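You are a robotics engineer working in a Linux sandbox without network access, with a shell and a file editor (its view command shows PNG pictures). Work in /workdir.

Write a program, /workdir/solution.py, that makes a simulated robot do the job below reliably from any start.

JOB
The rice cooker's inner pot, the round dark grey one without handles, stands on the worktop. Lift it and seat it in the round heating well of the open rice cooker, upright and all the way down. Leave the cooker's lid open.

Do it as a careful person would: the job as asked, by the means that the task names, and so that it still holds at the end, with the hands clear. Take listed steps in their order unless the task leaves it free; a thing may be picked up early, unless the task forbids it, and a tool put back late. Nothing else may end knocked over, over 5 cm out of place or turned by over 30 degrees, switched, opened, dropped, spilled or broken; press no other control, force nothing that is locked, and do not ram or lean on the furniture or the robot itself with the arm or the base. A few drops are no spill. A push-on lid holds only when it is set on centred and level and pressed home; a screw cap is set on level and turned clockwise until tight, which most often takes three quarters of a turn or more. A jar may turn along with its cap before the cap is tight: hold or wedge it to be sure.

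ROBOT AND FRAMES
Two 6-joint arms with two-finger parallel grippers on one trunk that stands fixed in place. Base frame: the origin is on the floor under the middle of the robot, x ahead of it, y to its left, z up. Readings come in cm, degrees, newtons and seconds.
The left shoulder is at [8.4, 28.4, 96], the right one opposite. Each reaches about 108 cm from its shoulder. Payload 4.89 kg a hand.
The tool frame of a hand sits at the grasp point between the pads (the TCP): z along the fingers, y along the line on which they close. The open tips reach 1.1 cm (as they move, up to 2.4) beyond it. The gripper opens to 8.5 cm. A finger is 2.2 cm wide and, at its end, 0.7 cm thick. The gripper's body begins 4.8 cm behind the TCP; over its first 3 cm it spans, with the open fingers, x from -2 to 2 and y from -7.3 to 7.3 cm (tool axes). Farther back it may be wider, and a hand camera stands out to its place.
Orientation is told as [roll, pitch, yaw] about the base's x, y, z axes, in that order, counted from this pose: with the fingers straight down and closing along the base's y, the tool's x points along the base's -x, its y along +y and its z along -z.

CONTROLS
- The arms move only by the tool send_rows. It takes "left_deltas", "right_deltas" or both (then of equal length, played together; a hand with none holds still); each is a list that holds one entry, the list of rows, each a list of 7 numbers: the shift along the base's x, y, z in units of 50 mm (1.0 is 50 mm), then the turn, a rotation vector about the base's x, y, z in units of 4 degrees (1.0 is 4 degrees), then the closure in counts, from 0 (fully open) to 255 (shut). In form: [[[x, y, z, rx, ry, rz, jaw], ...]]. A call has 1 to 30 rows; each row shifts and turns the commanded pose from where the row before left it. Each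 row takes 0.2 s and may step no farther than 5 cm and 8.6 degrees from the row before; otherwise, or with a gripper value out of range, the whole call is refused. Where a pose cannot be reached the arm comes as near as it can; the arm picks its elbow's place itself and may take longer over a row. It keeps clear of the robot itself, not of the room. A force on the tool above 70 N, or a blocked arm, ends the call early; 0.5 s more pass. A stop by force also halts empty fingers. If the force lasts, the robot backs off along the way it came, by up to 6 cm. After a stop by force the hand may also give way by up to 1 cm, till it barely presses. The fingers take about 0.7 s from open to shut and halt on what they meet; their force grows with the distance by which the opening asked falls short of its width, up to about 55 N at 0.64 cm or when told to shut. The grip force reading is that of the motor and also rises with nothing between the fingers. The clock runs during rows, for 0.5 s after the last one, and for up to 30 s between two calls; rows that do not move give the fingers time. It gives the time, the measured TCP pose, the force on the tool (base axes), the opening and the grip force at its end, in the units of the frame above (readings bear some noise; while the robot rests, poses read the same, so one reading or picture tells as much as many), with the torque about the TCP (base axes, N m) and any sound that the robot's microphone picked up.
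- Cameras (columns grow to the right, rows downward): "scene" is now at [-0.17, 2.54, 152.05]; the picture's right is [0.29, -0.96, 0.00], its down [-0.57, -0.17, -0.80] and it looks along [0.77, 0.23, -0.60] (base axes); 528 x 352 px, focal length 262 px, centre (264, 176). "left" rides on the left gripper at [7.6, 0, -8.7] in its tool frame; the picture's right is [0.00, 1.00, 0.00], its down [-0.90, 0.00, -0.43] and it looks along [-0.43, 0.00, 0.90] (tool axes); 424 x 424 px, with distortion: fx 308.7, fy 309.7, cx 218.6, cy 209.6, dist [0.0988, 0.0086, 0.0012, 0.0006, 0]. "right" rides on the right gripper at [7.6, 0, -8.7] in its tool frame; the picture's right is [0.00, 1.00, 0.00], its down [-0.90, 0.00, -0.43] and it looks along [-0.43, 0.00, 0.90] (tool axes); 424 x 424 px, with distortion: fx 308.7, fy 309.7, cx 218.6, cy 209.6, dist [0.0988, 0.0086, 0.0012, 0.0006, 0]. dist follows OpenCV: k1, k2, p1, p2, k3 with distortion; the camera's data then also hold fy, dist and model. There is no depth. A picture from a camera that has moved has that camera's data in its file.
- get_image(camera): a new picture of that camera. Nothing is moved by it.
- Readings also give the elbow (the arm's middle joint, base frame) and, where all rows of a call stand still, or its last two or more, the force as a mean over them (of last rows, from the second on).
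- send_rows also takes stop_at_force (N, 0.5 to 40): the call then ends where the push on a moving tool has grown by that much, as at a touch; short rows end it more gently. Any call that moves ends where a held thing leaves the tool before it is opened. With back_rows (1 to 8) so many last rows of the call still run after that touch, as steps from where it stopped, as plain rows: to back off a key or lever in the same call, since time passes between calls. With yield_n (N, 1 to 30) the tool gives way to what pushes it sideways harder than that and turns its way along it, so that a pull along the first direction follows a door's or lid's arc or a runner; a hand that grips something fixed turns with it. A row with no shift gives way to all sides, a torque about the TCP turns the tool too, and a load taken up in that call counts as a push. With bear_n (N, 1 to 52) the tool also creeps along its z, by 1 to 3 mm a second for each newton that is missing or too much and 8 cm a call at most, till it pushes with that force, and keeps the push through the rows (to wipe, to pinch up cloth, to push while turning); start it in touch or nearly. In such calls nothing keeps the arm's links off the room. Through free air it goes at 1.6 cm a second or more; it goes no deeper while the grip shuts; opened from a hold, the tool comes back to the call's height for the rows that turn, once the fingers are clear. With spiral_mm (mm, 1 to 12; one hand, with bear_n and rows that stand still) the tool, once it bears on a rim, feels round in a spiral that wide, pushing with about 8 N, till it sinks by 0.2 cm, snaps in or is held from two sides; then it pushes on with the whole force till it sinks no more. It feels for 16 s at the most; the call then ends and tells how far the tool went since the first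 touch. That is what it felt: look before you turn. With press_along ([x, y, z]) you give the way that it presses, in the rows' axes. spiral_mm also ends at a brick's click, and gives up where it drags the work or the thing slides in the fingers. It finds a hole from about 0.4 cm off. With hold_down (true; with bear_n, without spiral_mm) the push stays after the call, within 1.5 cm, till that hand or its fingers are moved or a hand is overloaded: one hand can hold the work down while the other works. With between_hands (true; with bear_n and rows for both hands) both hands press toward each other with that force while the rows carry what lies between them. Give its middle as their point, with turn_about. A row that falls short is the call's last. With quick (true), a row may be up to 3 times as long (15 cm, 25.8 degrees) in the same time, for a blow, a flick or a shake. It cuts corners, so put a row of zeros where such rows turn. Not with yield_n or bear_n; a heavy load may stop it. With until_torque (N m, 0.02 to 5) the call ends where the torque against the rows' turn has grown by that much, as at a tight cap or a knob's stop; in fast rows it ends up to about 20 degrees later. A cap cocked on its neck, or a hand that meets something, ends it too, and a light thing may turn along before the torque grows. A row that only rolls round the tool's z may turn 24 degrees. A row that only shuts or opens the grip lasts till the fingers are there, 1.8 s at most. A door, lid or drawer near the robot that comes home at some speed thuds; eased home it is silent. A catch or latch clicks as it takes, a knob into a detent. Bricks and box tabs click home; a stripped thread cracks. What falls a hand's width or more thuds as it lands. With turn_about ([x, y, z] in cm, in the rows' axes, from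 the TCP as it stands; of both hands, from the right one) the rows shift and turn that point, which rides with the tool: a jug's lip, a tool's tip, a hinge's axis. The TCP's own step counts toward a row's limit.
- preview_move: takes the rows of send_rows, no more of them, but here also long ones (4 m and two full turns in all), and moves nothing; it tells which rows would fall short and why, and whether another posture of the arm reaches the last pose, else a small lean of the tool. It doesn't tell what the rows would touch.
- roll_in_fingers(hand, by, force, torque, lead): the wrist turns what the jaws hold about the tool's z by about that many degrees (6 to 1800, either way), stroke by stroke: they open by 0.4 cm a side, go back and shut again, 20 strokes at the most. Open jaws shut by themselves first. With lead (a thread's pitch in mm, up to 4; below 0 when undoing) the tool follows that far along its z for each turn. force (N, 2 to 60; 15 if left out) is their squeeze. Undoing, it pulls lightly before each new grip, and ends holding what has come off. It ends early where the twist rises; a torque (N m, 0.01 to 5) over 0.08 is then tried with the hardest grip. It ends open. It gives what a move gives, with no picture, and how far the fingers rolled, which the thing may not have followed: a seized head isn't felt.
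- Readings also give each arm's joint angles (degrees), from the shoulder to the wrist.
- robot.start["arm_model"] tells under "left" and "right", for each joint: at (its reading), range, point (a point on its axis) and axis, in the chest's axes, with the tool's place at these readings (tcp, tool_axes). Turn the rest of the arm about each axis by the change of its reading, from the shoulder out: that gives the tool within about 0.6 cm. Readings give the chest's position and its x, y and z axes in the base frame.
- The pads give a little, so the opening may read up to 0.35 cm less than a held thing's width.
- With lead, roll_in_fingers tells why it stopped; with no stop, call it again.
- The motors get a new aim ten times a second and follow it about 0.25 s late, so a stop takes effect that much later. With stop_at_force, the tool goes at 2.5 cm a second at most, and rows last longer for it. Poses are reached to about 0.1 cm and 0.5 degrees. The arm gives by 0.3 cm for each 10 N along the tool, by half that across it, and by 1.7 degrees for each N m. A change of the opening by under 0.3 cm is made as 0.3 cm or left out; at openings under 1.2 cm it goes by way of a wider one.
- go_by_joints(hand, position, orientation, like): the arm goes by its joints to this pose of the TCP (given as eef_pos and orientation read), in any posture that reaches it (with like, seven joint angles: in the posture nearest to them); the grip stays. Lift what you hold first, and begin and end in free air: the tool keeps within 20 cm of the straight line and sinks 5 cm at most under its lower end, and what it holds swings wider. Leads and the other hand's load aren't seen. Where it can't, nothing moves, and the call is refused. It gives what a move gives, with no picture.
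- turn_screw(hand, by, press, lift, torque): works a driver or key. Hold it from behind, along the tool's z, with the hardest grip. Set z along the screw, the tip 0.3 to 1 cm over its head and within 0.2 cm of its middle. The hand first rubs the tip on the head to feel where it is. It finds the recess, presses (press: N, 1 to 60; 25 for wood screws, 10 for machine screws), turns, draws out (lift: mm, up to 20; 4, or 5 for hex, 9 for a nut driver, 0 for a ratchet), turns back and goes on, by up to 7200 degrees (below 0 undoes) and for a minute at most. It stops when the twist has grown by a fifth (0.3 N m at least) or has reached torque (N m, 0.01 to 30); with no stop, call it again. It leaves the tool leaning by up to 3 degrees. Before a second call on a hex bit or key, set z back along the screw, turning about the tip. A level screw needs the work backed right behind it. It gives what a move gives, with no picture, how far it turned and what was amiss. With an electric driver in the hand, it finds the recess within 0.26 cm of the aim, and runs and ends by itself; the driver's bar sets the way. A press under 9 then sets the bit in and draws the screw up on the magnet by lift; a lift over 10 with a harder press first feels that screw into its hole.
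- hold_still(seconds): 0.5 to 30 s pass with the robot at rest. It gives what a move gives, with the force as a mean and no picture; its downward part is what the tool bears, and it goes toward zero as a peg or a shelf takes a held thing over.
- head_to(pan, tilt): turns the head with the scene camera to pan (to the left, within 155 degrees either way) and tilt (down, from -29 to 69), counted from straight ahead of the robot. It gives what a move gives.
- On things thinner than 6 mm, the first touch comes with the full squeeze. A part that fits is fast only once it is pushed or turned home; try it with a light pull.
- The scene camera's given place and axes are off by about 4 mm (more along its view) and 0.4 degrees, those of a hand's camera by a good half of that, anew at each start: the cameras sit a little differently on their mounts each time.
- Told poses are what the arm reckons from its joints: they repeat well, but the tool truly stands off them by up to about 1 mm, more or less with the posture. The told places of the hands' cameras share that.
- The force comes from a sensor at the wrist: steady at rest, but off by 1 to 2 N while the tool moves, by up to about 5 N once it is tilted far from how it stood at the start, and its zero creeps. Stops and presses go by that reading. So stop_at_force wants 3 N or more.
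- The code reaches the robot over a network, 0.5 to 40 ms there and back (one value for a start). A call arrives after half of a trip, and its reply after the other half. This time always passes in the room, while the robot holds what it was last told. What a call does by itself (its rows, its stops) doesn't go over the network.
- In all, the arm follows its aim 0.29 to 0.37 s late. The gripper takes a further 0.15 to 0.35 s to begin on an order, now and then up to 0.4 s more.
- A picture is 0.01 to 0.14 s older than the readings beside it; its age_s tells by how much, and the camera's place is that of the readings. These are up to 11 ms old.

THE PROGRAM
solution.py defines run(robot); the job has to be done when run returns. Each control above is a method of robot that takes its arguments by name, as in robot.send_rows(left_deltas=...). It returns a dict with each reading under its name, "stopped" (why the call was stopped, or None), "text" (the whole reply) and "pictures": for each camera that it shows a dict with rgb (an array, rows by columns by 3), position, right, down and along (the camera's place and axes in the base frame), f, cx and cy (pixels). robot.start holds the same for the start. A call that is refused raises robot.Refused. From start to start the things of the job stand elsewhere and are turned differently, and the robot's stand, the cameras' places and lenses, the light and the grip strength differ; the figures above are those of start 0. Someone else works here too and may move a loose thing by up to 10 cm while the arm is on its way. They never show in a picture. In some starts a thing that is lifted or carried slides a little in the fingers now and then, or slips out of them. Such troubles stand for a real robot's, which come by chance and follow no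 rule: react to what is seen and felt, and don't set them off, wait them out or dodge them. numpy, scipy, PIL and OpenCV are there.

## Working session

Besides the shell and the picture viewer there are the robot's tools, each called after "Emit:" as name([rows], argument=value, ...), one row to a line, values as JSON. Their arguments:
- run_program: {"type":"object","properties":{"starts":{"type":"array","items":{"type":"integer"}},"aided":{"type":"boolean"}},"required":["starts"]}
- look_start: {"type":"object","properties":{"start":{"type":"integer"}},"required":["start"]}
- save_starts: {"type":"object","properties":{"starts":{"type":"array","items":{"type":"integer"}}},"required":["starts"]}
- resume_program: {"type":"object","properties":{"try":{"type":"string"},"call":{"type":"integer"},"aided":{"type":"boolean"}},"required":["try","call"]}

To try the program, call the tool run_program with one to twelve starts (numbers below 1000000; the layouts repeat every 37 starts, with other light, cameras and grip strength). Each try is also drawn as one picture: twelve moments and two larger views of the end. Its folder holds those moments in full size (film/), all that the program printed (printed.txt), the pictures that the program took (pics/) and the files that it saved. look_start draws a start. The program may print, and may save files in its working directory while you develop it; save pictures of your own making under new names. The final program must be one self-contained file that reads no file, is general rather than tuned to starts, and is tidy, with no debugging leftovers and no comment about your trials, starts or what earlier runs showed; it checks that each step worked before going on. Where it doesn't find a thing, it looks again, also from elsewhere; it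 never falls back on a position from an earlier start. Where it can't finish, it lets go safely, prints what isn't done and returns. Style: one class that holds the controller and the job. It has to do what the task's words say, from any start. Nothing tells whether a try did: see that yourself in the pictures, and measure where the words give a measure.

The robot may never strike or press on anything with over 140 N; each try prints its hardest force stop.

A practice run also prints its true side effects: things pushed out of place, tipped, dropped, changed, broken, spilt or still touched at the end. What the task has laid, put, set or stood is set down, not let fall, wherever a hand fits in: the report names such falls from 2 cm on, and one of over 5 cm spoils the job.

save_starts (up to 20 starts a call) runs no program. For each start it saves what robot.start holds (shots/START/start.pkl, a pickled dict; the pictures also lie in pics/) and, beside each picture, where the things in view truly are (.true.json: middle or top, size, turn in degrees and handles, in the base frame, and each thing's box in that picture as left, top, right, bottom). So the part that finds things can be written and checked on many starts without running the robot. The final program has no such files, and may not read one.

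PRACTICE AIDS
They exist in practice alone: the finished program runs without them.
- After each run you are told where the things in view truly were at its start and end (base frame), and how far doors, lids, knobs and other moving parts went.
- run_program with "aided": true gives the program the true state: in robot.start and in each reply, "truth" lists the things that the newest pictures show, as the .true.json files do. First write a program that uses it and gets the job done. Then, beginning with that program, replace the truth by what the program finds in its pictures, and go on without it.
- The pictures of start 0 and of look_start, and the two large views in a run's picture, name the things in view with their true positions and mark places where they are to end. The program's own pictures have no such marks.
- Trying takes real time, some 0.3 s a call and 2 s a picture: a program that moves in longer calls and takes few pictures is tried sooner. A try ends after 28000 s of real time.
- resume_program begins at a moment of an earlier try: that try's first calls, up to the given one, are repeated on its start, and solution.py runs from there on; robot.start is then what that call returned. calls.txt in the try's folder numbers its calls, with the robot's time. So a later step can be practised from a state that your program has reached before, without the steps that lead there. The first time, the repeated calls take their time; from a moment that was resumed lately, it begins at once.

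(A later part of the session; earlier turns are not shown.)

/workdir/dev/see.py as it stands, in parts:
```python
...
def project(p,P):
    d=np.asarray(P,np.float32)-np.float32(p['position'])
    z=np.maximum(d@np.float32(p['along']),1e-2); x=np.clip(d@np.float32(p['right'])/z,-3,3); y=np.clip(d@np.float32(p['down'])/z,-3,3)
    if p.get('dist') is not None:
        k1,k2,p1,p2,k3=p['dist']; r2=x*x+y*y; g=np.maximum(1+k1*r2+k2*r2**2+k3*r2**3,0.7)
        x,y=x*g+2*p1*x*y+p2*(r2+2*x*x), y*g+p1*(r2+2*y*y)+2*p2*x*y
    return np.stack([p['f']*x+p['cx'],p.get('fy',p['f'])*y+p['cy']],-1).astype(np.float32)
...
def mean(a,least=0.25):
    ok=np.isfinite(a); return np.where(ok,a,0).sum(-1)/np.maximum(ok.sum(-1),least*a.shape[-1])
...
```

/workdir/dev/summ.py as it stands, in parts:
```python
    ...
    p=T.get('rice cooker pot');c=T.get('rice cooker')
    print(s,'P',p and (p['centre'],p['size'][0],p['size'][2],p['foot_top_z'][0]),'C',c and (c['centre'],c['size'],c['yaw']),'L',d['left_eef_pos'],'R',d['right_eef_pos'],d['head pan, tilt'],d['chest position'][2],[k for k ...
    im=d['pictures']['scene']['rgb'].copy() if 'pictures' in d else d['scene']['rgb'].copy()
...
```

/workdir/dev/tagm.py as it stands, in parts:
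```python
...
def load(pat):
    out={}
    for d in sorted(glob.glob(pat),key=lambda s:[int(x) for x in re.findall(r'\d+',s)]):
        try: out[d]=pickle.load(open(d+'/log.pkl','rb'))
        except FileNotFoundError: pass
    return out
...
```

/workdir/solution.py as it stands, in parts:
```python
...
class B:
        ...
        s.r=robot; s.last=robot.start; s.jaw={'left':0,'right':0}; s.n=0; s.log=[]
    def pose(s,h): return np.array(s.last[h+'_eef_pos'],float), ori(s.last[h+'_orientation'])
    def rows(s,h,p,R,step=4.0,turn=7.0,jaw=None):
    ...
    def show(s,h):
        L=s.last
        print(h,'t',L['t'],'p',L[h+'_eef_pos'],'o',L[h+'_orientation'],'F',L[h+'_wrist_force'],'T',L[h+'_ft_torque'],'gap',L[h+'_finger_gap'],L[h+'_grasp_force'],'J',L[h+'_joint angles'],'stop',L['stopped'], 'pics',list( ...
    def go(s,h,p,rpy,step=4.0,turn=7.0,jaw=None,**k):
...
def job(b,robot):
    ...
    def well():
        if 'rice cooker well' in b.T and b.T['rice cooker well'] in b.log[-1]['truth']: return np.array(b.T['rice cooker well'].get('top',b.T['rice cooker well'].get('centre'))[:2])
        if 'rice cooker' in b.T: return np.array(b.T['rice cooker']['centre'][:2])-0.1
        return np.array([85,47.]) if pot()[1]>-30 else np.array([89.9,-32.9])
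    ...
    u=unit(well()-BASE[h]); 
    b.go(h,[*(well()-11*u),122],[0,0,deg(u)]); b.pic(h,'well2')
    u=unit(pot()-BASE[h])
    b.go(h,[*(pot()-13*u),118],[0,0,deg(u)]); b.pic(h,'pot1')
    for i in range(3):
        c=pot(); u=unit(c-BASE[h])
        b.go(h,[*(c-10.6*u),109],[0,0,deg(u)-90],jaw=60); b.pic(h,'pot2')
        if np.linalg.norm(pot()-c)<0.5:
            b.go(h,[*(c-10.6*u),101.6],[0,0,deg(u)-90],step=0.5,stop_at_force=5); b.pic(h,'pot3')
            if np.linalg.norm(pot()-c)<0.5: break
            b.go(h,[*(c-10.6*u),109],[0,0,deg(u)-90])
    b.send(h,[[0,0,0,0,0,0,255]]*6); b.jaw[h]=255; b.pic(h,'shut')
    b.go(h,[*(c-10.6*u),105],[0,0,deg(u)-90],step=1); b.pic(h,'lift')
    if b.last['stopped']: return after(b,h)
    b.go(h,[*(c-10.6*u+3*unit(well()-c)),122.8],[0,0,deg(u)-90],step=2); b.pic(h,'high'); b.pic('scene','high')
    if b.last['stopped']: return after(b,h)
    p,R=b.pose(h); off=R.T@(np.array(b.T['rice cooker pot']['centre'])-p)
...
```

View /workdir/dev/t.png

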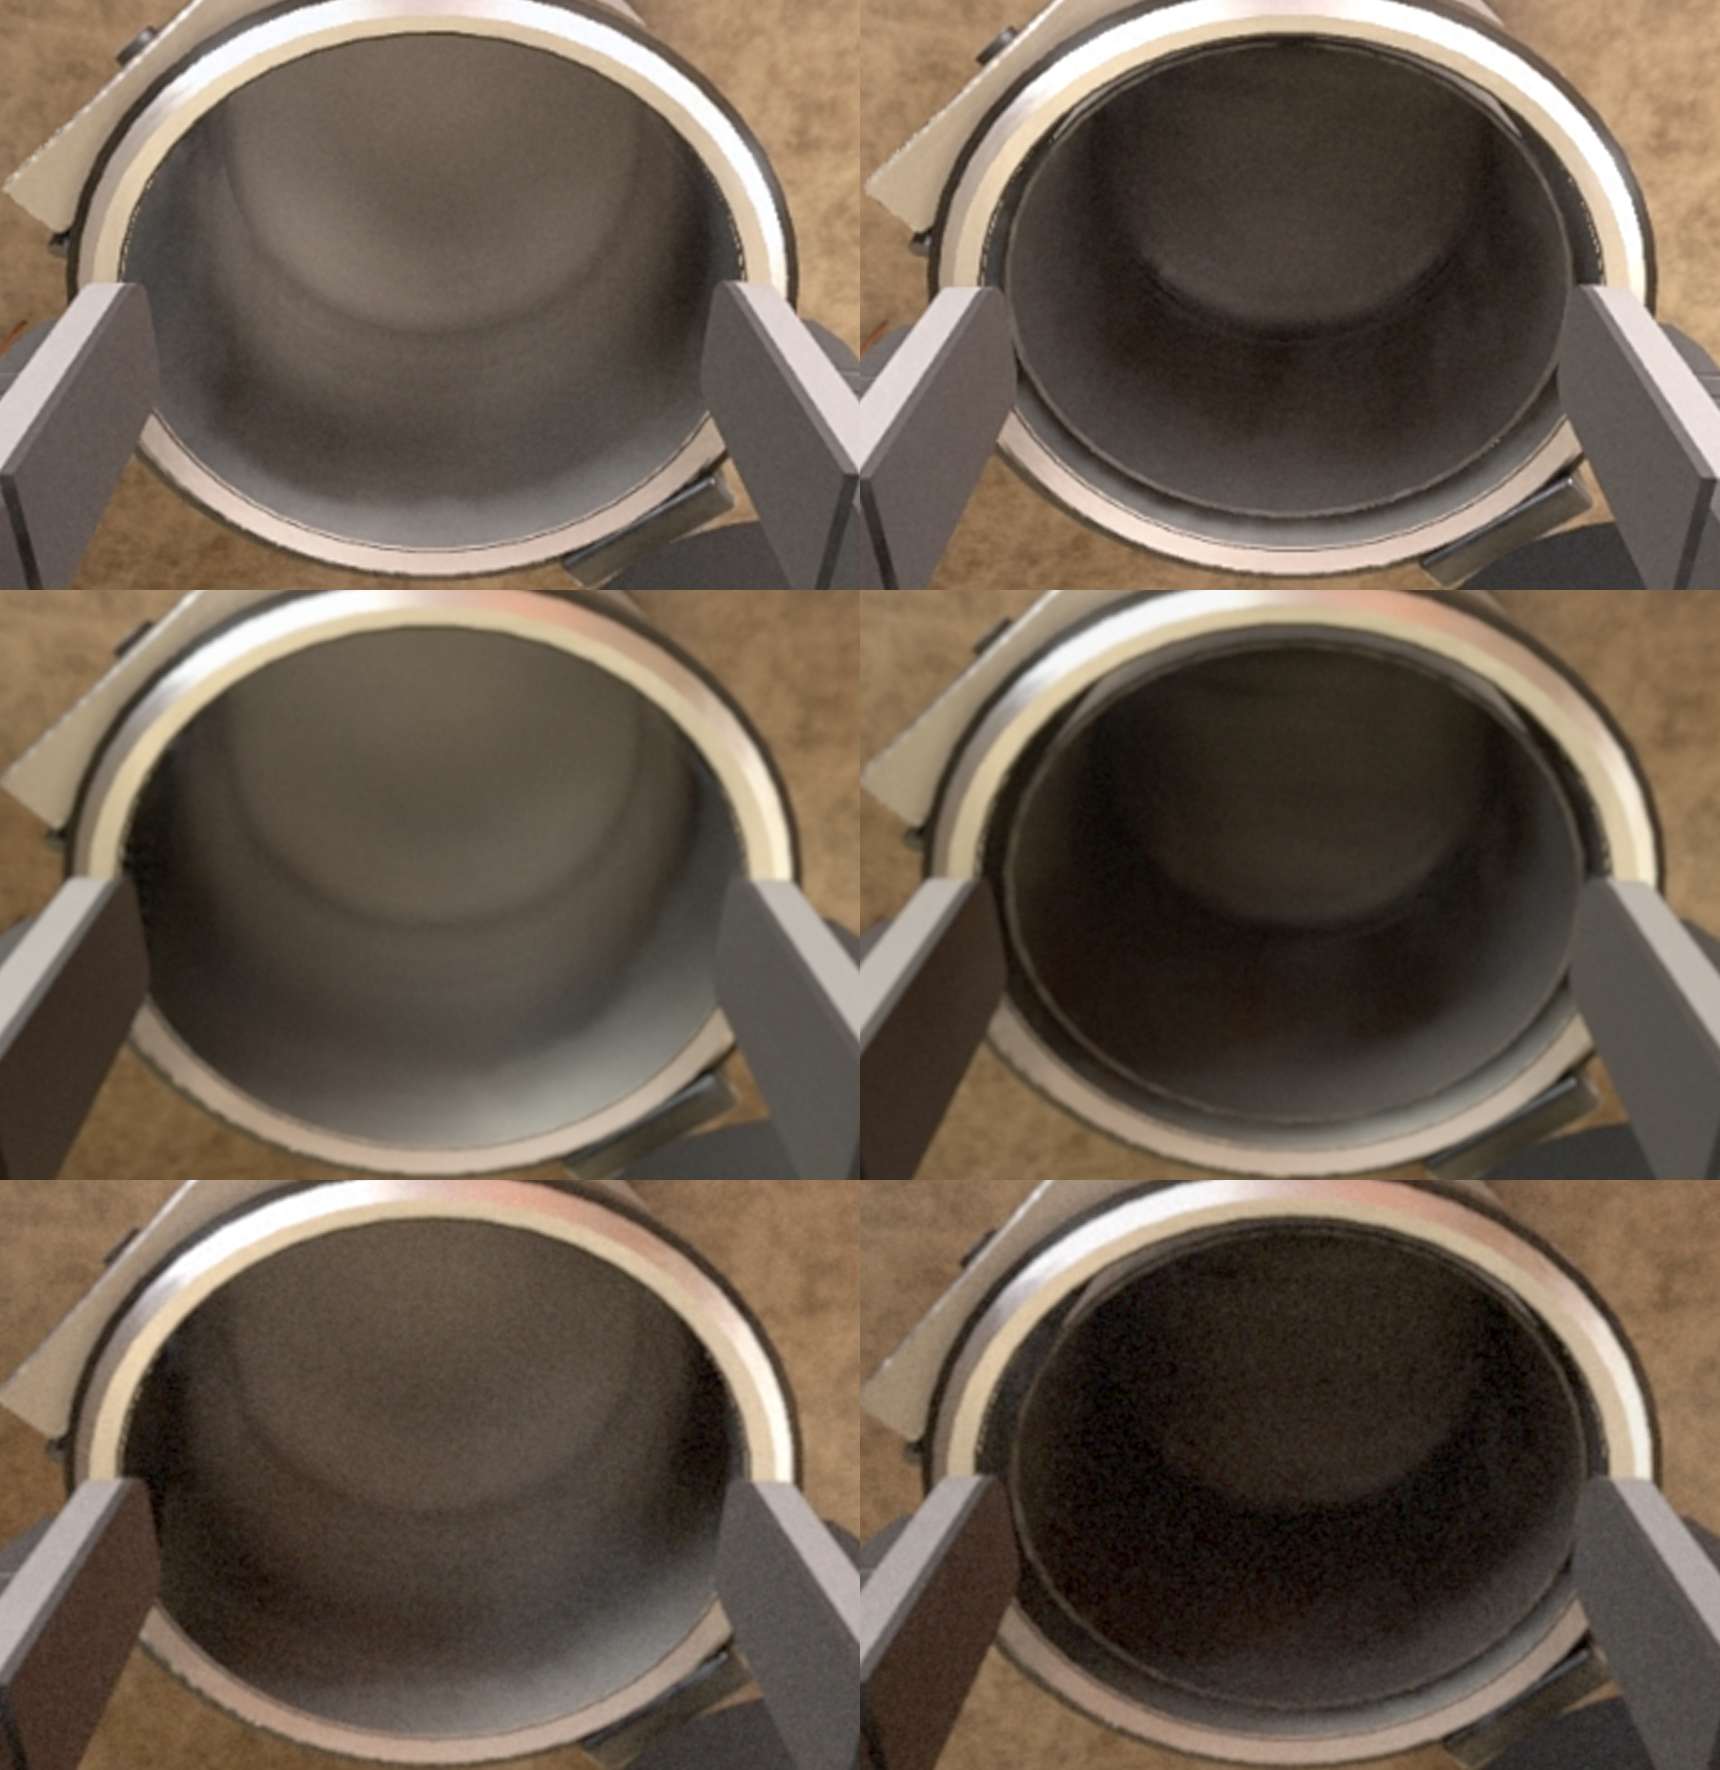

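```bash
cd /workdir; grep -h -i -A3 "preview" runs/003_start4/calls.txt | head -20; cat > dev/sol.py <<'E'
"""Seats the rice cooker's inner pot in the heating well of the open cooker.

The head camera finds pot and cooker, a hand camera measures them, and one hand takes the pot by
its wall and lowers it into the well. Lengths are in cm, angles in degrees, forces in newtons.
"""
import cv2
import numpy as np
from scipy.spatial.transform import Rotation


class PotSeater:
    """The controller of the robot and the job."""

    # The pot, standing on the worktop.
    WORKTOP = 87.0
    POT_HEIGHT = 14.2
    RIM_INNER, RIM_OUTER = 10.55, 10.85
    RIM_Z = WORKTOP + POT_HEIGHT

    # The cooker: the steel ring round its well, the well's floor and the raised lid.
    RING_INNER, RING_OUTER = 11.75, 13.05
    RING_Z = WORKTOP + 19.5
    WELL_FLOOR = WORKTOP + 4.5
    LID_BEHIND, LID_ABOVE, LID_RADIUS = 15.5, 15.1, 13.0

    # The hand, and how the pot hangs in it.
    SHUT, LOOSE, STRADDLE, OPEN = 255, 222, 60, 0
    FINGERTIP = 2.3
    GRIP_ABOVE_RIM = 0.4
    SAG = 1.8
    TRAVEL_Z = RING_Z + 15.5
    TUCKED = 27.0

    ATTEMPTS = 6
    UP = np.array([0.0, 0.0, 1.0])

    def __init__(self, robot):
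        self.robot = robot
        self.now = dict(robot.start)
        chest = np.array(self.now["chest position"], float)
        axes = np.array(self.now["chest axes"], float)
        self.pivot = {hand: chest + np.array(arm["point"][0]) @ axes
                      for hand, arm in self.now["arm_model"].items()}
        self.jaw = {"left": self.OPEN, "right": self.OPEN}
        self.hand = None
        self.well = None
        self.lid_bearing = None
        self.pot = None
        self.held = None

    # ------------------------------------------------------------------ geometry

    @staticmethod
    def turn(axes, angles):
        return Rotation.from_euler(axes, angles, degrees=True).as_matrix()

    @staticmethod
    def bearing(vector):
        return np.degrees(np.arctan2(vector[1], vector[0]))

    @staticmethod
    def heading(bearing):
        angle = np.radians(bearing)
        return np.stack([np.cos(angle), np.sin(angle), 0 * angle], -1)

    @staticmethod
    def at_height(point, z):
        return np.array([point[0], point[1], z])

    @staticmethod
    def apart(a, b):
        return float(np.hypot(a[0] - b[0], a[1] - b[1]))

    def circle(self, radius, count=120, first=0.0, last=360.0):
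        return radius * self.heading(np.linspace(first, last, count, endpoint=False))

    def outward(self, point):
        """The level direction in which the working arm stretches to get to a point."""
        return self.heading(self.bearing(point - self.pivot[self.hand]))

    def tool_axes(self, roll, pitch, yaw):
        return self.turn("xyz", [roll, pitch, yaw]) @ np.diag([-1.0, 1.0, -1.0])

    def grip_axes(self, centre, lean=0.0):
        """Fingers down and closing across the near wall; a lean raises the pot's far side."""
        return self.tool_axes(lean, 0, self.bearing(self.outward(centre)) - 90)

    # ------------------------------------------------------------------ motion

    def pose(self, hand=None):
        hand = hand or self.hand
        return (np.array(self.now[hand + "_eef_pos"], float),
                self.tool_axes(*self.now[hand + "_orientation"]))

    def rows(self, start, end, step, turn, hand):
        shift = end[0] - start[0]
        twist = np.degrees(Rotation.from_matrix(end[1] @ start[1].T).as_rotvec())
        count = int(np.ceil(max(1, np.linalg.norm(shift) / step, np.linalg.norm(twist) / turn)))
        return [[*(shift / count / 5).tolist(), *(twist / count / 4).tolist(), self.jaw[hand]]] * count

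    def send(self, rows, hand, **options):
        for first in range(0, len(rows), 30):
            reply = self.robot.send_rows(**{hand + "_deltas": [rows[first:first + 30]]}, **options)
            self.now.update(reply)
            if reply["stopped"]:
                return False
        return True

    def move(self, *poses, step=4.0, turn=7.0, touch=None, hand=None):
        """Goes through the poses in straight lines. Tells whether nothing stopped it."""
        hand = hand or self.hand
        path = [self.pose(hand), *poses]
        rows = [row for a, b in zip(path, path[1:]) for row in self.rows(a, b, step, turn, hand)]
        return self.send(rows, hand, **({"stop_at_force": touch} if touch else {}))

    def shift(self, by, **options):
        place, axes = self.pose()
        return self.move((place + by, axes), **options)

    def set_jaw(self, closure):
        self.jaw[self.hand] = closure
        self.send([[0, 0, 0, 0, 0, 0, closure]] * 6, self.hand)

    def first_in_reach(self, poses, spare=1.0):
        """The first of the poses that the arm reaches with some room to spare."""
        for place, axes in poses:
            beyond = (place + spare * self.outward(place), axes)
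            rows = self.rows(self.pose(), beyond, 400, 360, self.hand)
            reply = self.robot.preview_move(**{self.hand + "_deltas": [rows]})
            if self.hand + " hand would fall short" not in reply:
                return place, axes
        raise RuntimeError("a place is out of the arm's reach")

    def rise(self, z):
        """Brings the empty hand up to a height, drawing it in where the arm is too short for that."""
        place, axes = self.pose()
        if place[2] < z - 1:
            back = -self.outward(place)
            self.move(self.first_in_reach((self.at_height(place, z) + by * back, axes)
                                          for by in range(0, 30, 3)))

    def tuck(self, hand):
        """Draws a hand straight in toward its shoulder, out of the view and off the worktop."""
        place, axes = self.pose(hand)
        pivot = self.pivot[hand]
        if self.apart(place, pivot) > self.TUCKED + 5:
            goal = pivot + self.TUCKED * self.heading(self.bearing(place - pivot))
            self.move((self.at_height(goal, self.TRAVEL_Z - 2), axes), hand=hand)

    def holding(self):
        return self.jaw[self.hand] == self.SHUT and 0.12 < self.now[self.hand + "_finger_gap"] < 1.5

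    # ------------------------------------------------------------------ pictures

    @staticmethod
    def project(view, points):
        ray = np.float32(points) - np.float32(view["position"])
        depth = np.maximum(ray @ np.float32(view["along"]), 0.01)
        x = np.clip(ray @ np.float32(view["right"]) / depth, -3, 3)
        y = np.clip(ray @ np.float32(view["down"]) / depth, -3, 3)
        if view.get("dist") is not None:
            k1, k2, p1, p2, k3 = map(float, view["dist"])
            r2 = x * x + y * y
            gain = np.maximum(1 + r2 * (k1 + r2 * (k2 + r2 * k3)), 0.7)
            x, y = (x * gain + 2 * p1 * x * y + p2 * (r2 + 2 * x * x),
                    y * gain + 2 * p2 * x * y + p1 * (r2 + 2 * y * y))
        return np.float32(np.stack([view["f"] * x + view["cx"],
                                    view.get("fy", view["f"]) * y + view["cy"]], -1))

    def look(self, camera):
        """A new picture, with layers of log brightness and of warmth, blank where fingers are."""
        view = dict(self.robot.get_image(camera=camera)["pictures"][camera])
        rgb = cv2.GaussianBlur(np.float32(view["rgb"]), (0, 0), 0.7) + 8
        view["light"] = np.log(0.6 * rgb[..., 0] + 0.4 * rgb[..., 1])
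        view["warmth"] = np.log(rgb[..., 0] / rgb[..., 2])
        if camera != "scene":
            place, axes = self.pose(camera)
            half = self.now[camera + "_finger_gap"] / 2
            tip = self.FINGERTIP + 0.2 - half / 4
            outline = [(1.3, half - 0.3, tip), (1.3, half + 1.2, tip), (2, half + 4, -2.5),
                       (2, half + 4, -4.8), (2, half - 0.6, -4.8)]
            for side in (-1, 1):
                finger = np.array([(face * x, side * y, z) for x, y, z in outline for face in (-1, 1)])
                self.blank(view, place + finger @ axes.T)
        return view

    def blank(self, view, body):
        hull = cv2.convexHull(np.int32(self.project(view, body)))
        cv2.fillConvexPoly(view["light"], hull, float("nan"))

    def sample(self, view, points, layer="light"):
        return cv2.remap(view[layer], self.project(view, points), None, cv2.INTER_LINEAR,
                         borderMode=cv2.BORDER_CONSTANT, borderValue=float("nan"))

    def contrast(self, view, low, high, full, least, layer="light"):
        """For each row of point pairs, from -1 to 1: how well the high ones outshine the low ones.

        A difference counts fully from about `full` on. Rows with a smaller share than `least` in
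        sight are marked down.
        """
        votes = np.tanh((self.sample(view, high, layer) - self.sample(view, low, layer)) / full)
        return np.nansum(votes, -1) / np.maximum(np.isfinite(votes).sum(-1), least * votes.shape[-1])

    @staticmethod
    def grid(centre, span, pitch):
        x, y = np.meshgrid(*[np.arange(-span, span + pitch / 2, pitch)] * 2)
        return centre + np.stack([x.ravel(), y.ravel(), np.zeros(x.size)], -1)

    def fit(self, score, centre, span):
        """The best centre near a guess, and its score(centres, edge width), from coarse to fine."""
        for reach, pitch, width in ((span, 0.4, 0.5), (0.8, 0.16, 0.3), (0.32, 0.04, 0.16)):
            centres = self.grid(centre, min(reach, span), pitch)
            scores = score(centres[:, None], width)
            centre = centres[scores.argmax()]
        return centre, scores.max()

    # ------------------------------------------------------------------ head camera

    def in_range(self, z):
        """Places at a height that are ahead of the robot and within the range of its arms."""
        places = self.grid(np.array([0.0, 0.0, z]), 130, 1.0)
        nearest = np.min([np.hypot(*(places - pivot)[:, :2].T) for pivot in self.pivot.values()], 0)
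        return places[(places[:, 0] > 25) & (nearest < 105)]

    def spot_pot(self, view):
        """The pot is a dark opening over a wall that is greyer and darker than the worktop."""
        places = self.in_range(self.RIM_Z)
        centres = places[:, None]
        opening = self.contrast(view, centres + self.circle(self.RIM_INNER - 1.3, 36),
                                centres + self.circle(self.RIM_OUTER + 1.3, 36), 0.4, 0.8)
        away = self.heading(self.bearing((places - view["position"]).T))[:, None]
        across = np.cross(self.UP, away)

        def outline(inset):
            radius = self.RIM_INNER - inset
            sides = [(0, side * radius, -z) for side in (-1, 1) for z in np.linspace(3, 13, 6)]
            foot = self.circle(radius, 12, 105, 270) + (inset - self.POT_HEIGHT) * self.UP
            x, y, z = np.vstack([sides, foot]).T[..., None]
            return centres + x * away + y * across + z * self.UP

        wall, beside = outline(1.5), outline(-1.5)
        scores = (0.5 * opening + 0.3 * self.contrast(view, wall, beside, 0.15, 0.8, "warmth")
                  + 0.2 * self.contrast(view, wall, beside, 0.4, 0.8))
        return places[scores.argmax()] if scores.max() > 0.58 else None

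    def spot_cooker(self, view):
        """The cooker is a thin bright ring with a dark disc standing behind it.

        Gives the middle of the ring and the bearing of the lid from there.
        """
        places = self.in_range(self.RING_Z)
        centres = places[:, None]
        ring = centres + self.circle((self.RING_INNER + self.RING_OUTER) / 2, 36)
        scores = np.mean([self.contrast(view, centres + self.circle(radius, 36), ring, 0.5, 0.8)
                          for radius in (self.RING_INNER - 2.5, self.RING_OUTER + 1)], 0)
        bearings = np.arange(0.0, 360.0, 5.0)
        behind = self.heading(bearings)[:, None]
        x, y, _ = self.circle(1, 24).T[..., None]
        spokes = x * np.cross(self.UP, behind) + y * self.UP
        best, found = 0.9, None
        for _ in range(8):
            place, score = places[scores.argmax()], scores.max()
            hub = place + self.LID_BEHIND * behind + self.LID_ABOVE * self.UP
            lids = self.contrast(view, hub + (self.LID_RADIUS - 2) * spokes,
                                 hub + (self.LID_RADIUS + 2) * spokes, 0.8, 0.5)
            if score > 0.3 and score + lids.max() > best:
                best, found = score + lids.max(), (place, bearings[lids.argmax()])
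            scores[np.linalg.norm(places - place, axis=1) < 4] = -1
        return found

    def sightings(self, spot):
        """What `spot` finds with the arms out of the way, in one direction of the head after another."""
        if self.hand:
            self.rise(self.TRAVEL_Z)
        for hand in self.pivot:
            self.tuck(hand)
        for direction in (None, (15, 35), (-25, 35), (50, 35), (-60, 35), (0, 55)):
            if direction:
                self.now.update(self.robot.head_to(pan=direction[0], tilt=direction[1]))
            found = spot(self.look("scene"))
            if found is not None:
                yield found

    # ------------------------------------------------------------------ hand camera

    def view_from_above(self, centre, short, z):
        """Opens the hand and takes a picture of a place from `short` in front of it, at a height."""
        out = self.outward(centre)
        axes = self.tool_axes(0, 0, self.bearing(out))
        self.rise(z)
        self.jaw[self.hand] = self.OPEN
        if not self.move(self.first_in_reach((self.at_height(centre, z) - (short + more) * out, axes)
                                             for more in range(0, 24, 3))):
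            raise RuntimeError("the arm was stopped on its way")
        return self.look(self.hand)

    def measure_rim(self, view, guess, span, needed):
        """The middle of the standing pot's rim, which is darker inside than outside."""
        def score(centres, width):
            return self.contrast(view, centres + self.circle(self.RIM_INNER - width),
                                 centres + self.circle(self.RIM_INNER + width), 0.3, 0.25)

        centre, quality = self.fit(score, guess, span)
        return centre if quality > needed else None

    def measure_ring(self, view, guess, span, least):
        """The middle of the bright ring that lies between the well and the cooker's black edge."""
        def score(centres, width):
            edges = ((self.RING_INNER, -width), (self.RING_OUTER, width))
            return np.mean([self.contrast(view, centres + self.circle(radius + off),
                                          centres + self.circle(radius - off), 0.6, least)
                            for radius, off in edges], 0)

        centre, quality = self.fit(score, guess, span)
        return centre if quality > 0.3 else None

    def measure_hold(self, view):
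        """Notes how the pot hangs: the middle of its rim and its downward axis, in the tool's frame.

        The wall is between the pads, so the pot can swing round them but hardly shift across them.
        """
        place, axes = self.pose()
        sag = self.turn("x", self.SAG)
        wall = (self.RIM_INNER + self.RIM_OUTER) / 2

        def score(centres, width):
            inside, outside = (place + (centres + self.circle(radius, 60, -90, -10) @ sag.T) @ axes.T
                               for radius in (self.RIM_INNER - width, self.RIM_INNER + width))
            astray = np.hypot(centres[:, 0, 0], centres[:, 0, 1]) - wall
            return self.contrast(view, inside, outside, 0.4, 0.4) - 0.15 * astray ** 2

        centre, quality = self.fit(score, wall * sag[:, 1] + self.GRIP_ABOVE_RIM * self.UP, 3.6)
        if quality < 0.55:
            raise RuntimeError("the pot doesn't hang in the fingers as it should")
        self.held = centre, sag[:, 2]

    def pot_in_well(self, view):
        """Whether the well is dark and the thin rim of the pot lies level in it, at the seated height."""
        radius = (self.RIM_INNER + self.RIM_OUTER) / 2

        def score(centres, _):
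            return np.min([self.contrast(view, centres + self.circle(radius + off),
                                         centres + self.circle(radius), 0.15, 0.4)
                           for off in (-0.35, 0.35)], 0)

        centres = self.grid(self.at_height(self.well, self.WELL_FLOOR + self.POT_HEIGHT), 1.1, 0.05)
        rim = score(centres[:, None], None).max()
        inside, ring = (np.nanmedian(self.sample(view, (self.well + self.circle(r))[None]))
                        for r in (self.RIM_INNER / 2, self.RING_INNER + 0.6))
        return rim > 0.3 and ring - inside > 1.3

    # ------------------------------------------------------------------ the job

    def inspect_well(self):
        """Finds the well and tells whether the pot is seated in it."""
        def close_look():
            for _ in range(2):
                view = self.view_from_above(self.well, 11, self.TRAVEL_Z)
                guess, self.well = self.well, self.measure_ring(view, self.well, 12, 0.4)
                if self.well is None or self.apart(guess, self.well) < 3:
                    break
            return view

        view = close_look() if self.well is not None else None
        sightings = self.sightings(self.spot_cooker)
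        while self.well is None:
            self.well, self.lid_bearing = next(sightings, (None, None))
            if self.well is None:
                raise RuntimeError("the open cooker wasn't found")
            self.hand = self.hand or min(self.pivot, key=lambda h: self.apart(self.pivot[h], self.well))
            view = close_look()
        return self.pot_in_well(view)

    def find_pot(self):
        def close_look(guess):
            return self.measure_rim(self.view_from_above(guess, 13, self.RIM_Z + 17), guess, 14, 0.45)

        if self.pot is not None:
            self.pot = close_look(self.pot)
        sightings = self.sightings(self.spot_pot)
        while self.pot is None:
            guess = next(sightings, None)
            if guess is None:
                raise RuntimeError("the pot wasn't found standing on the worktop")
            self.pot = close_look(guess)

    def straddle_wall(self):
        """Puts the open fingers astride the pot's near wall. Tells whether the pot is still there."""
        self.jaw[self.hand] = self.STRADDLE
        for heights, options in (((7.5, 6.0, 4.5), {}), ((self.GRIP_ABOVE_RIM,), {"step": 0.5, "touch": 5})):
            wall = self.pot - self.RIM_INNER * self.outward(self.pot)
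            goal = self.first_in_reach(((wall + z * self.UP, self.grip_axes(self.pot)) for z in heights), 0.3)
            arrived = self.move(goal, **options)
            seen = self.measure_rim(self.look(self.hand), self.pot, 3, 0.75)
            if not arrived or seen is None:
                return False
            moved, self.pot = self.apart(seen, self.pot), seen
            if moved > 1.2:
                return False
        return True

    def take_pot(self):
        for _ in range(5):
            self.find_pot()
            if self.straddle_wall():
                self.set_jaw(self.SHUT)
                if self.holding():
                    self.measure_hold(self.look(self.hand))
                    return
                self.set_jaw(self.STRADDLE)
            self.shift(4 * self.UP, step=1.0)
        raise RuntimeError("the pot couldn't be gripped")

    def pose_for_pot(self, centre, foot_z):
        """The most upright pose of the hand that has the pot over a place, its foot at a height."""
        rim, down = self.held
        sunk = np.clip(self.RING_Z - foot_z, 0, self.POT_HEIGHT) / 2 if centre is self.well else 0
        point = rim + (self.POT_HEIGHT - sunk) * down

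        def leaning(lean):
            axes = self.grip_axes(centre, lean)
            dip = self.RIM_INNER * np.sin(np.radians(max(0, lean - self.SAG))) if not sunk else 0
            return self.at_height(centre, foot_z + sunk + dip) - axes @ point, axes

        return self.first_in_reach(map(leaning, range(0, 17, 2)), 0.6)

    def carry(self, *poses, **options):
        arrived = self.move(*poses, **{"step": 2.0, "turn": 3.0, **options})
        if not self.holding():
            raise RuntimeError("the pot slipped out of the fingers")
        return arrived

    def beside_cooker(self):
        """A place toward the pot, clear of the cooker, from which the lid isn't in the way."""
        front = self.lid_bearing + 180
        aside = (self.bearing(self.pot - self.well) - front + 180) % 360 - 180
        return self.well + 28 * self.heading(front + np.clip(aside, -70, 70))

    def bring_over_well(self):
        clear = self.RING_Z + 3.5
        place, axes = self.pose()
        if not (self.carry((place + 4 * self.UP, axes), step=1.0)
                and self.carry(self.pose_for_pot(self.beside_cooker(), clear))):
            raise RuntimeError("the arm was stopped with the pot")
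        seen = self.spot_cooker(self.look("scene"))
        if seen is not None and 3.5 < self.apart(seen[0], self.well) < 14:
            self.well, self.lid_bearing = seen
        self.measure_hold(self.look(self.hand))
        for _ in range(4):
            if not self.carry(self.pose_for_pot(self.well, clear), touch=5):
                raise RuntimeError("the pot met something on its way over the cooker")
            if self.misalignment() < 0.8:
                return
        raise RuntimeError("the pot couldn't be brought in line with the well")

    def misalignment(self):
        """Measures pot and well in one picture, so that the camera's own error drops out."""
        view = self.look(self.hand)
        self.measure_hold(view)
        place, axes = self.pose()
        rim, foot = (place + axes @ (self.held[0] + depth * self.held[1]) for depth in (0, self.POT_HEIGHT))
        self.blank(view, np.vstack([end + self.circle(self.RIM_INNER) @ axes.T for end in (rim, foot)]))
        seen = self.measure_ring(view, self.well, 4, 0.15)
        if seen is None:
            raise RuntimeError("the well wasn't seen under the pot")
        self.well = seen
        return self.apart(foot, seen)

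    def lower_into_well(self):
        """Lowers the pot till the outer finger, which doesn't fit beside it, meets the cooker's ring."""
        deepest = self.RING_Z + self.FINGERTIP + 0.7
        for _ in range(3):
            heights = (self.RING_Z + 1.5, self.RING_Z - 2, self.RING_Z - 6, self.WELL_FLOOR - 0.5)
            self.carry(*[self.pose_for_pot(self.well, z) for z in heights], step=0.5, touch=4)
            if self.pose()[0][2] < deepest:
                return
            self.carry(self.pose_for_pot(self.well, self.RING_Z + 3.5), step=1.0)
            self.misalignment()
        raise RuntimeError("the pot wouldn't go down into the well")

    def let_go(self):
        self.set_jaw(self.LOOSE)
        self.held = None
        self.shift(6 * self.UP, step=1.0)

    def put_back(self):
        """Sets a pot that is still in the hand down where it stood, and frees the fingers."""
        if self.hand is None or self.jaw[self.hand] != self.SHUT:
            return
        if self.holding():
            place, axes = self.pose()
            if self.held is not None and place[2] > self.RIM_Z + 6:
                if self.apart(place, self.well) < 25:
                    self.move(self.pose_for_pot(place + axes @ self.held[0], self.RING_Z + 3.5), step=1.0)
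                    self.move(self.pose_for_pot(self.beside_cooker(), self.RING_Z + 3.5), step=2.0, turn=3.0)
                self.move(self.pose_for_pot(self.pot, self.WORKTOP + 4), step=2.0, turn=3.0)
            self.shift(-8 * self.UP, step=0.5, touch=3)
        self.let_go()

    def run(self):
        trouble = "the pot isn't seen seated in the well"
        for attempts_left in range(self.ATTEMPTS, -1, -1):
            try:
                self.put_back()
                if self.inspect_well():
                    trouble = None
                    break
                if attempts_left:
                    self.take_pot()
                    self.bring_over_well()
                    self.lower_into_well()
                    self.let_go()
            except (RuntimeError, self.robot.Refused) as error:
                trouble = str(error)
                print("Setback:", trouble)
        if self.hand:
            self.rise(self.TRAVEL_Z)
            self.tuck(self.hand)
        print(f"Not done: the pot isn't seated, because {trouble}." if trouble else
              "Done: the pot is seated in the well and the lid is open.")


def run(robot):
    PotSeater(robot).run()
E
cat > dev/harness.py <<'E'


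# ---- development harness ----
import pickle, sys, traceback
_LOG = []
class _Spy:
    def __init__(s, r): s._r = r; s.start = r.start; s.Refused = r.Refused; s.last = r.start; s.n = 0
    def __getattr__(s, name):
        f = getattr(s._r, name)
        def call(**k):
            r = f(**k); s.n += 1
            fr = sys._getframe(1); st = []
            while fr and len(st) < 7:
                st.append(fr.f_code.co_name); fr = fr.f_back
            e = dict(kind=name, n=s.n, stack=st, args={a: b for a, b in k.items() if 'deltas' not in a}, truth=r.get('truth'))
            if name == 'get_image':
                e.update(cam=k['camera'], pic=r['pictures'][k['camera']], tag='/'.join(x for x in st[1:4]))
                e['read'] = {a: b for a, b in s.last.items() if a not in ('pictures', 'truth')}
            else:
                e['read'] = {a: b for a, b in r.items() if a not in ('pictures', 'truth')}
                if name != 'preview_move': s.last = r
                if r.get('stopped'): print('  stop', s.n, [x for x in st if x not in ('send', 'move', 'carry', 'shift')][0], 't', r['t'], str(r['stopped'])[:70])
            _LOG.append(e)
            return r
        return call
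def _trace(name):
    f = getattr(PotSeater, name)
    def g(self, *a, **k):
        r = f(self, *a, **k); _LOG.append(dict(kind='note', name=name, result=r, caller=sys._getframe(1).f_code.co_name)); return r
    setattr(PotSeater, name, g)
for _n in ('fit', 'spot_pot', 'spot_cooker', 'misalignment', 'pot_in_well'): _trace(_n)
def run(robot):
    try: PotSeater(_Spy(robot)).run()
    finally: pickle.dump(_LOG, open('log.pkl', 'wb'))
E
cat dev/sol.py dev/harness.py > solution.py; python3 -c "import solution"
```

```text
grep: runs/003_start4/calls.txt: No such file or directory
```

Emit:
run_program(starts=[0,4,11], aided=true)

```text
start 0: the program ran to its end; ended at 146 s after 133 calls; force stops 0; side effects: none; picture: runs/010_start0/film.png
truly, at the start (base frame, cm): rice cooker pot middle [72.2, -4.9, 94.1], turned -136.0 degrees; rice cooker cook key middle [72.8, 38.3, 100.7], slid to -0.0 (shut 0.0, open 0.3); rice cooker stop key middle [76.4, 34.8, 100.7], slid to -0.0 (shut 0.0, open 0.3); rice cooker middle [85.1, 47.1, 97.0], turned -45.0 degrees
truly, at the end (base frame, cm): rice cooker pot middle [85.2, 46.9, 98.6], turned -101.0 degrees; rice cooker well top [85.0, 47.0, 91.5], turned -45.0 degrees; rice cooker cook key middle [72.8, 38.3, 100.7], slid to -0.0 (shut 0.0, open 0.3)
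truly, parts that move: rice cooker cook key slides from 0 (shut) to 3 (open) mm: -0 at the start, -0 to -0 on the way, -0 at the end; rice cooker stop key slides from 0 (shut) to 3 (open) mm: -0 at the start, -0 to -0 on the way, -0 at the end; rice cooker lid turns from 0 (shut) to 92 (open) degrees: 91.5 at the start, 91.5 to 91.5 on the way, 91.5 at the end
  stop 35 lower_into_well t 48.2 stopped in row 6 (left hand): the force on the tool changed by as much
Setback: the pot wasn't found standing on the worktop
Setback: the pot wasn't found standing on the worktop
Setback: the pot wasn't found standing on the worktop
Setback: the pot wasn't found standing on the worktop
Setback: the pot wasn't found standing on the worktop
Not done: the pot isn't seated, because the pot wasn't found standing on the worktop.

start 4: the program ran to its end; ended at 174 s after 186 calls; force stops 0; side effects: none; picture: runs/010_start4/film.png
truly, at the start (base frame, cm): rice cooker pot middle [51.1, -53.9, 94.1], turned 41.0 degrees
truly, at the end (base frame, cm): rice cooker pot middle [93.3, -34.0, 98.6], turned 78.0 degrees
truly, parts that move: rice cooker stop key slides from 0 (shut) to 3 (open) mm: -0 at the start, -0 to -0 on the way, -0 at the end; rice cooker cook key slides from 0 (shut) to 3 (open) mm: -0 at the start, -0 to -0 on the way, -0 at the end; rice cooker lid turns from 0 (shut) to 92 (open) degrees: 91.5 at the start, 91.5 to 91.6 on the way, 91.6 at the end
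  stop 19 straddle_wall t 19.5 stopped in row 15 (right hand): the force on the tool changed by as mu
  stop 53 lower_into_well t 56.5 stopped in row 15 (right hand): the force on the tool changed by as mu
  stop 66 lower_into_well t 61.8 stopped in row 13 (right hand): the force on the tool changed by as mu
  stop 81 lower_into_well t 72.2 stopped in row 6 (right hand): the force on the tool changed by as muc
Setback: the pot wasn't found standing on the worktop
Setback: the pot wasn't found standing on the worktop
Setback: the pot wasn't found standing on the worktop
Setback: the pot wasn't found standing on the worktop
Setback: the pot wasn't found standing on the worktop
Not done: the pot isn't seated, because the pot wasn't found standing on the worktop.

start 11: the program ran to its end; ended at 149 s after 115 calls; force stops 0; side effects: none; picture: runs/010_start11/film.png
truly, at the start (base frame, cm): rice cooker pot middle [75.8, 6.3, 94.1], turned 1.0 degrees; rice cooker cook key middle [77.8, 33.3, 100.7], slid to -0.0 (shut 0.0, open 0.3)
truly, at the end (base frame, cm): rice cooker pot middle [89.8, 41.9, 98.6], turned 23.0 degrees; rice cooker well top [90.0, 42.0, 91.5], turned -45.0 degrees
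truly, parts that move: rice cooker cook key slides from 0 (shut) to 3 (open) mm: -0 at the start, -0 to -0 on the way, -0 at the end; rice cooker lid turns from 0 (shut) to 92 (open) degrees: 91.5 at the start, 91.5 to 91.7 on the way, 91.7 at the end; rice cooker stop key slides from 0 (shut) to 3 (open) mm: -0 at the start, -0 to -0 on the way, -0 at the end
  stop 35 lower_into_well t 45.6 stopped in row 22 (left hand): the force on the tool changed by as muc
  stop 44 lower_into_well t 55.1 stopped in row 30 (left hand): the force on the tool changed by as muc
  stop 53 lower_into_well t 64.8 stopped in row 28 (left hand): the force on the tool changed by as muc
Setback: the pot wouldn't go down into the well
  stop 65 put_back t 79.0 stopped in row 11 (left hand): the force on the tool changed by as muc
  stop 97 lower_into_well t 124.4 stopped in row 30 (left hand): the force on the tool changed by as muc
  stop 107 lower_into_well t 136.2 stopped in row 5 (left hand): the force on the tool changed by as much
Done: the pot is seated in the well and the lid is open.
```

```bash
cd /workdir; cat > dev/dump.py <<'E'
import sys,pickle,numpy as np
L=pickle.load(open(sys.argv[1]+'/log.pkl','rb')); a=int(sys.argv[2]); b=int(sys.argv[3]); n=0
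H=[e['cam'] for e in L if e['kind']=='get_image' and e['cam']!='scene']; h=H[0] if H else 'left'
for e in L:
    n=e.get('n',n)
    if not a<=n<=b: continue
    if e['kind']=='note':
        r=e['result']; print('      ',e['name'],e['caller'],[np.round(x,2).tolist() for x in r] if isinstance(r,tuple) else np.round(r,2) if r is not None else None); continue
    st=[x for x in e['stack'] if x not in('send','move','carry','shift','look','first_in_reach','<genexpr>')][:2]
    if e['kind']=='preview_move':
        if any('short' in k for k in e['read']): print(n,'short',st[0])
        continue
    r=e['read']; T={t['name']:t for t in e['truth'] or []}; p=T.get('rice cooker pot'); c=T.get('rice cooker')
    if e['kind']=='get_image': print(n,'PIC',e['cam'],st,'pot',p and (p['centre'],p['tilt'],p['foot_top_z']),'cooker',c and c['centre'][:2])
    else: print(n,e['kind'],st[0],'t',r['t'],r[h+'_eef_pos'],r[h+'_orientation'],'F',r[h+'_wrist_force'],'T',r[h+'_ft_torque'],'gap',r[h+'_finger_gap'],(r['stopped'] or '')[:90], r['text'][r['text'].find('sound'):][:60] if 'sound' in r['text'] else '')
E
python3 dev/dump.py runs/010_start0 0 44; python3 dev/dump.py runs/010_start4 15 92
```

```text
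1 send_rows tuck t 1.7 [32.7, 38.1, 119.97] [0.0, -0.1, 0.0] F [0.3, 0.2, 0.0] T [-0.01, 0.07, -0.01] gap 8.51  
2 send_rows tuck t 3.9 [32.74, 38.1, 119.97] [0.0, 0.1, -0.1] F [0.0, 0.1, -0.3] T [-0.01, 0.02, -0.01] gap 8.51  
3 PIC scene ['sightings', 'inspect_well'] pot ([72.2, -4.9, 94.1], 0, [87.0, 101.2]) cooker None
       spot_cooker sightings [[86.0, 47.0, 106.5], 45.0]
5 send_rows rise t 4.9 [32.7, 38.11, 122.03] [0.0, 0.0, 0.0] F [0.2, 0.0, -0.1] T [0.01, 0.03, -0.02] gap 8.51  
7 send_rows view_from_above t 7.8 [75.04, 46.33, 122.11] [0.2, 0.2, 3.3] F [0.0, -0.4, 0.5] T [0.03, 0.02, -0.01] gap 8.51  
8 PIC left ['view_from_above', 'close_look'] pot ([72.2, -4.9, 94.1], 0, [87.0, 101.2]) cooker [85.1, 47.1]
       fit measure_ring [[84.96, 47.2, 106.5], 0.76]
16 send_rows straddle_wall t 16.0 [41.13, -51.47, 108.72] [-0.5, 0.0, -105.2] F [-0.4, -0.6, 0.1] T [0.09, -0.06, 0.0] gap 6.51  
17 PIC right ['straddle_wall', 'take_pot'] pot ([51.1, -53.9, 94.1], 0, [87.0, 101.2]) cooker None
       fit measure_rim [[50.6, -54.04, 101.2], 0.97]
19 send_rows straddle_wall t 19.5 [40.51, -51.34, 102.94] [0.2, 0.0, -105.1] F [-0.1, 0.1, 1.7] T [-0.06, -0.11, 0.0] gap 6.51 stopped in row 15 (right hand): the force on the tool changed by as much as was asked; the 
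20 PIC right ['straddle_wall', 'take_pot'] pot ([50.4, -61.1, 94.1], 0, [87.0, 101.2]) cooker None
       fit measure_rim [[50.8, -52.4, 101.2], 0.3]
21 send_rows take_pot t 21.0 [40.47, -51.32, 106.92] [0.1, 0.0, -105.1] F [-1.0, -0.1, -0.5] T [0.01, -0.14, 0.0] gap 6.51  
23 send_rows rise t 22.2 [40.49, -51.33, 118.17] [0.1, 0.0, -105.1] F [-0.9, -0.2, -0.2] T [0.03, -0.13, 0.0] gap 6.51  
25 send_rows view_from_above t 25.5 [38.04, -50.75, 118.2] [0.2, -0.2, -14.8] F [-0.5, -0.1, -0.6] T [0.04, -0.09, 0.0] gap 8.51  
26 PIC right ['view_from_above', 'close_look'] pot ([50.4, -61.1, 94.1], 0, [87.0, 101.2]) cooker None
       fit measure_rim [[50.68, -61.32, 101.2], 0.85]
28 send_rows straddle_wall t 29.2 [40.99, -57.19, 108.72] [-0.1, 0.3, -113.5] F [-0.4, 0.1, 0.0] T [-0.01, -0.07, 0.01] gap 6.51  
29 PIC right ['straddle_wall', 'take_pot'] pot ([50.4, -61.1, 94.1], 0, [87.0, 101.2]) cooker None
       fit measure_rim [[49.96, -61.2, 101.2], 0.97]
31 send_rows straddle_wall t 32.9 [40.29, -56.98, 101.69] [-0.1, -0.2, -113.8] F [-0.5, 0.0, 0.6] T [0.01, -0.08, 0.01] gap 6.51  
32 PIC right ['straddle_wall', 'take_pot'] pot ([50.4, -61.1, 94.1], 0, [87.0, 101.2]) cooker None
       fit measure_rim [[50.0, -61.0, 101.2], 0.97]
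33 send_rows set_jaw t 35.8 [40.29, -56.99, 101.71] [0.3, -0.3, -114.0] F [-1.2, -0.7, 0.5] T [-0.01, -0.34, -0.16] gap 0.48  
34 PIC right ['take_pot', 'run'] pot ([50.4, -60.4, 94.1], 0, [87.0, 101.2]) cooker None
       fit measure_hold [[1.04, 10.37, 0.74], 0.98]
35 send_rows bring_over_well t 37.2 [40.23, -56.99, 105.7] [-0.5, -0.2, -113.8] F [0.0, -0.2, -4.6] T [0.14, 0.34, -0.02] gap 0.48  
37 send_rows bring_over_well t 40.9 [59.75, -48.93, 124.92] [0.7, 0.0, -96.2] F [-0.7, -0.2, -3.8] T [0.02, 0.26, 0.01] gap 0.48  
38 PIC scene ['bring_over_well', 'run'] pot ([70.3, -49.0, 117.1], 1, [109.8, 124.5]) cooker None
       spot_cooker bring_over_well [[92.0, -33.0, 106.5], 355.0]
39 PIC right ['bring_over_well', 'run'] pot ([70.3, -49.0, 117.1], 1, [109.7, 124.5]) cooker None
       fit measure_hold [[1.2, 10.45, 0.74], 0.99]
40 short pose_for_pot
41 short pose_for_pot
42 short pose_for_pot
44 send_rows bring_over_well t 52.9 [82.23, -36.43, 124.53] [5.7, 0.1, -85.0] F [-0.3, -0.2, -3.5] T [-0.04, 0.35, 0.0] gap 0.48  
45 PIC right ['misalignment', 'g'] pot ([93.2, -34.4, 117.6], 4, [109.6, 125.7]) cooker [93.5, -33.9]
       fit measure_hold [[1.36, 10.49, 0.74], 0.99]
       fit measure_ring [[93.16, -34.36, 106.5], 0.87]
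       misalignment bring_over_well 0.5
46 short pose_for_pot
47 short pose_for_pot
49 short pose_for_pot
53 send_rows lower_into_well t 56.5 [82.82, -36.57, 119.09] [1.9, 0.3, -84.7] F [-0.3, 1.0, -4.3] T [0.07, 0.26, 0.09] gap 0.48 stopped in row 15 (right hand): the force on the tool changed by as much as was asked; the 
54 short pose_for_pot
55 short pose_for_pot
56 short pose_for_pot
58 send_rows lower_into_well t 58.5 [81.77, -36.73, 124.46] [5.5, -0.3, -85.0] F [0.0, 0.2, -4.6] T [-0.05, 0.34, 0.01] gap 0.48  
59 PIC right ['misalignment', 'g'] pot ([92.7, -34.7, 117.6], 4, [109.6, 125.6]) cooker [93.5, -33.9]
       fit measure_hold [[1.28, 10.45, 0.74], 0.99]
       fit measure_ring [[93.12, -34.36, 106.5], 0.87]
       misalignment lower_into_well 0.2
60 short pose_for_pot
61 short pose_for_pot
66 send_rows lower_into_well t 61.8 [83.1, -36.54, 119.5] [0.4, 0.1, -84.7] F [-0.5, 0.9, -4.2] T [-0.02, 0.33, 0.07] gap 0.48 stopped in row 13 (right hand): the force on the tool changed by as much as was asked; the 
67 short pose_for_pot
68 short pose_for_pot
69 short pose_for_pot
71 send_rows lower_into_well t 63.7 [81.84, -36.71, 124.55] [5.7, 0.0, -85.3] F [-0.1, 0.7, -4.3] T [-0.15, 0.37, -0.02] gap 0.48  
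72 PIC right ['misalignment', 'g'] pot ([92.8, -34.7, 117.7], 4, [109.6, 125.8]) cooker [93.5, -33.9]
       fit measure_hold [[1.24, 10.45, 0.74], 0.99]
       fit measure_ring [[93.12, -34.4, 106.5], 0.85]
       misalignment lower_into_well 0.14
73 short pose_for_pot
74 short pose_for_pot
76 short pose_for_pot
80 send_rows lower_into_well t 70.5 [83.07, -36.42, 110.53] [0.4, 0.1, -84.8] F [-1.7, 3.5, -2.5] T [-0.06, 0.33, 0.26] gap 0.48  
81 send_rows lower_into_well t 72.2 [83.02, -36.37, 108.94] [0.4, -0.1, -84.5] F [-1.3, 2.6, -2.9] T [-0.05, 0.29, 0.25] gap 0.48 stopped in row 6 (right hand): the force on the tool changed by as much as was asked; the  
82 send_rows set_jaw t 76.1 [82.89, -36.36, 108.94] [0.3, -0.3, -85.2] F [1.0, -0.5, 2.7] T [-0.03, -0.02, 0.02] gap 1.08  
83 send_rows let_go t 77.9 [82.97, -36.48, 114.69] [0.2, -0.2, -85.2] F [0.2, 0.4, -0.4] T [-0.06, 0.04, -0.01] gap 1.08  
84 short rise
86 send_rows rise t 79.0 [79.97, -36.72, 122.07] [0.4, -0.3, -85.2] F [-0.3, 0.3, -1.1] T [-0.04, -0.03, -0.01] gap 1.08  
87 short view_from_above
89 send_rows view_from_above t 82.3 [79.23, -35.56, 121.92] [-0.2, 0.3, 5.3] F [0.5, 0.2, -0.5] T [-0.03, 0.07, 0.0] gap 8.51  
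90 PIC right ['view_from_above', 'close_look'] pot ([93.3, -34.0, 98.6], 0, [91.5, 105.8]) cooker [93.5, -33.9]
       fit measure_ring [[93.6, -34.2, 106.5], 0.75]Traceback (most recent call last):
    return bound(*args, **kwds)
numpy._core._exceptions._UFuncOutputCastingError: Cannot cast ufunc 'multiply' output from dtype('float64') to dtype('bool') with casting rule 'same_kind'

During handling of the above exception, another exception occurred:

Traceback (most recent call last):
  File "/workdir/dev/dump.py", line 8, in <module>
    r=e['result']; print('      ',e['name'],e['caller'],[np.round(x,2).tolist() for x in r] if isinstance(r,tuple) else np.round(r,2) if r is not None else None); continue
                                                                                                                        ~~~~~~~~^^^^^
numpy._core._exceptions._UFuncOutputCastingError: Cannot cast ufunc 'multiply' output from dtype('float64') to dtype('bool') with casting rule 'same_kind'
Traceback (most recent call last):
numpy._core._exceptions._UFuncOutputCastingError: Cannot cast ufunc 'multiply' output from dtype('float64') to dtype('bool') with casting rule 'same_kind'

During handling of the above exception, another exception occurred:

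Traceback (most recent call last):
  File "/workdir/dev/dump.py", line 8, in <module>
    r=e['result']; print('      ',e['name'],e['caller'],[np.round(x,2).tolist() for x in r] if isinstance(r,tuple) else np.round(r,2) if r is not None else None); continue
                                                                                                                        ~~~~~~~~^^^^^
numpy._core._exceptions._UFuncOutputCastingError: Cannot cast ufunc 'multiply' output from dtype('float64') to dtype('bool') with casting rule 'same_kind'
```

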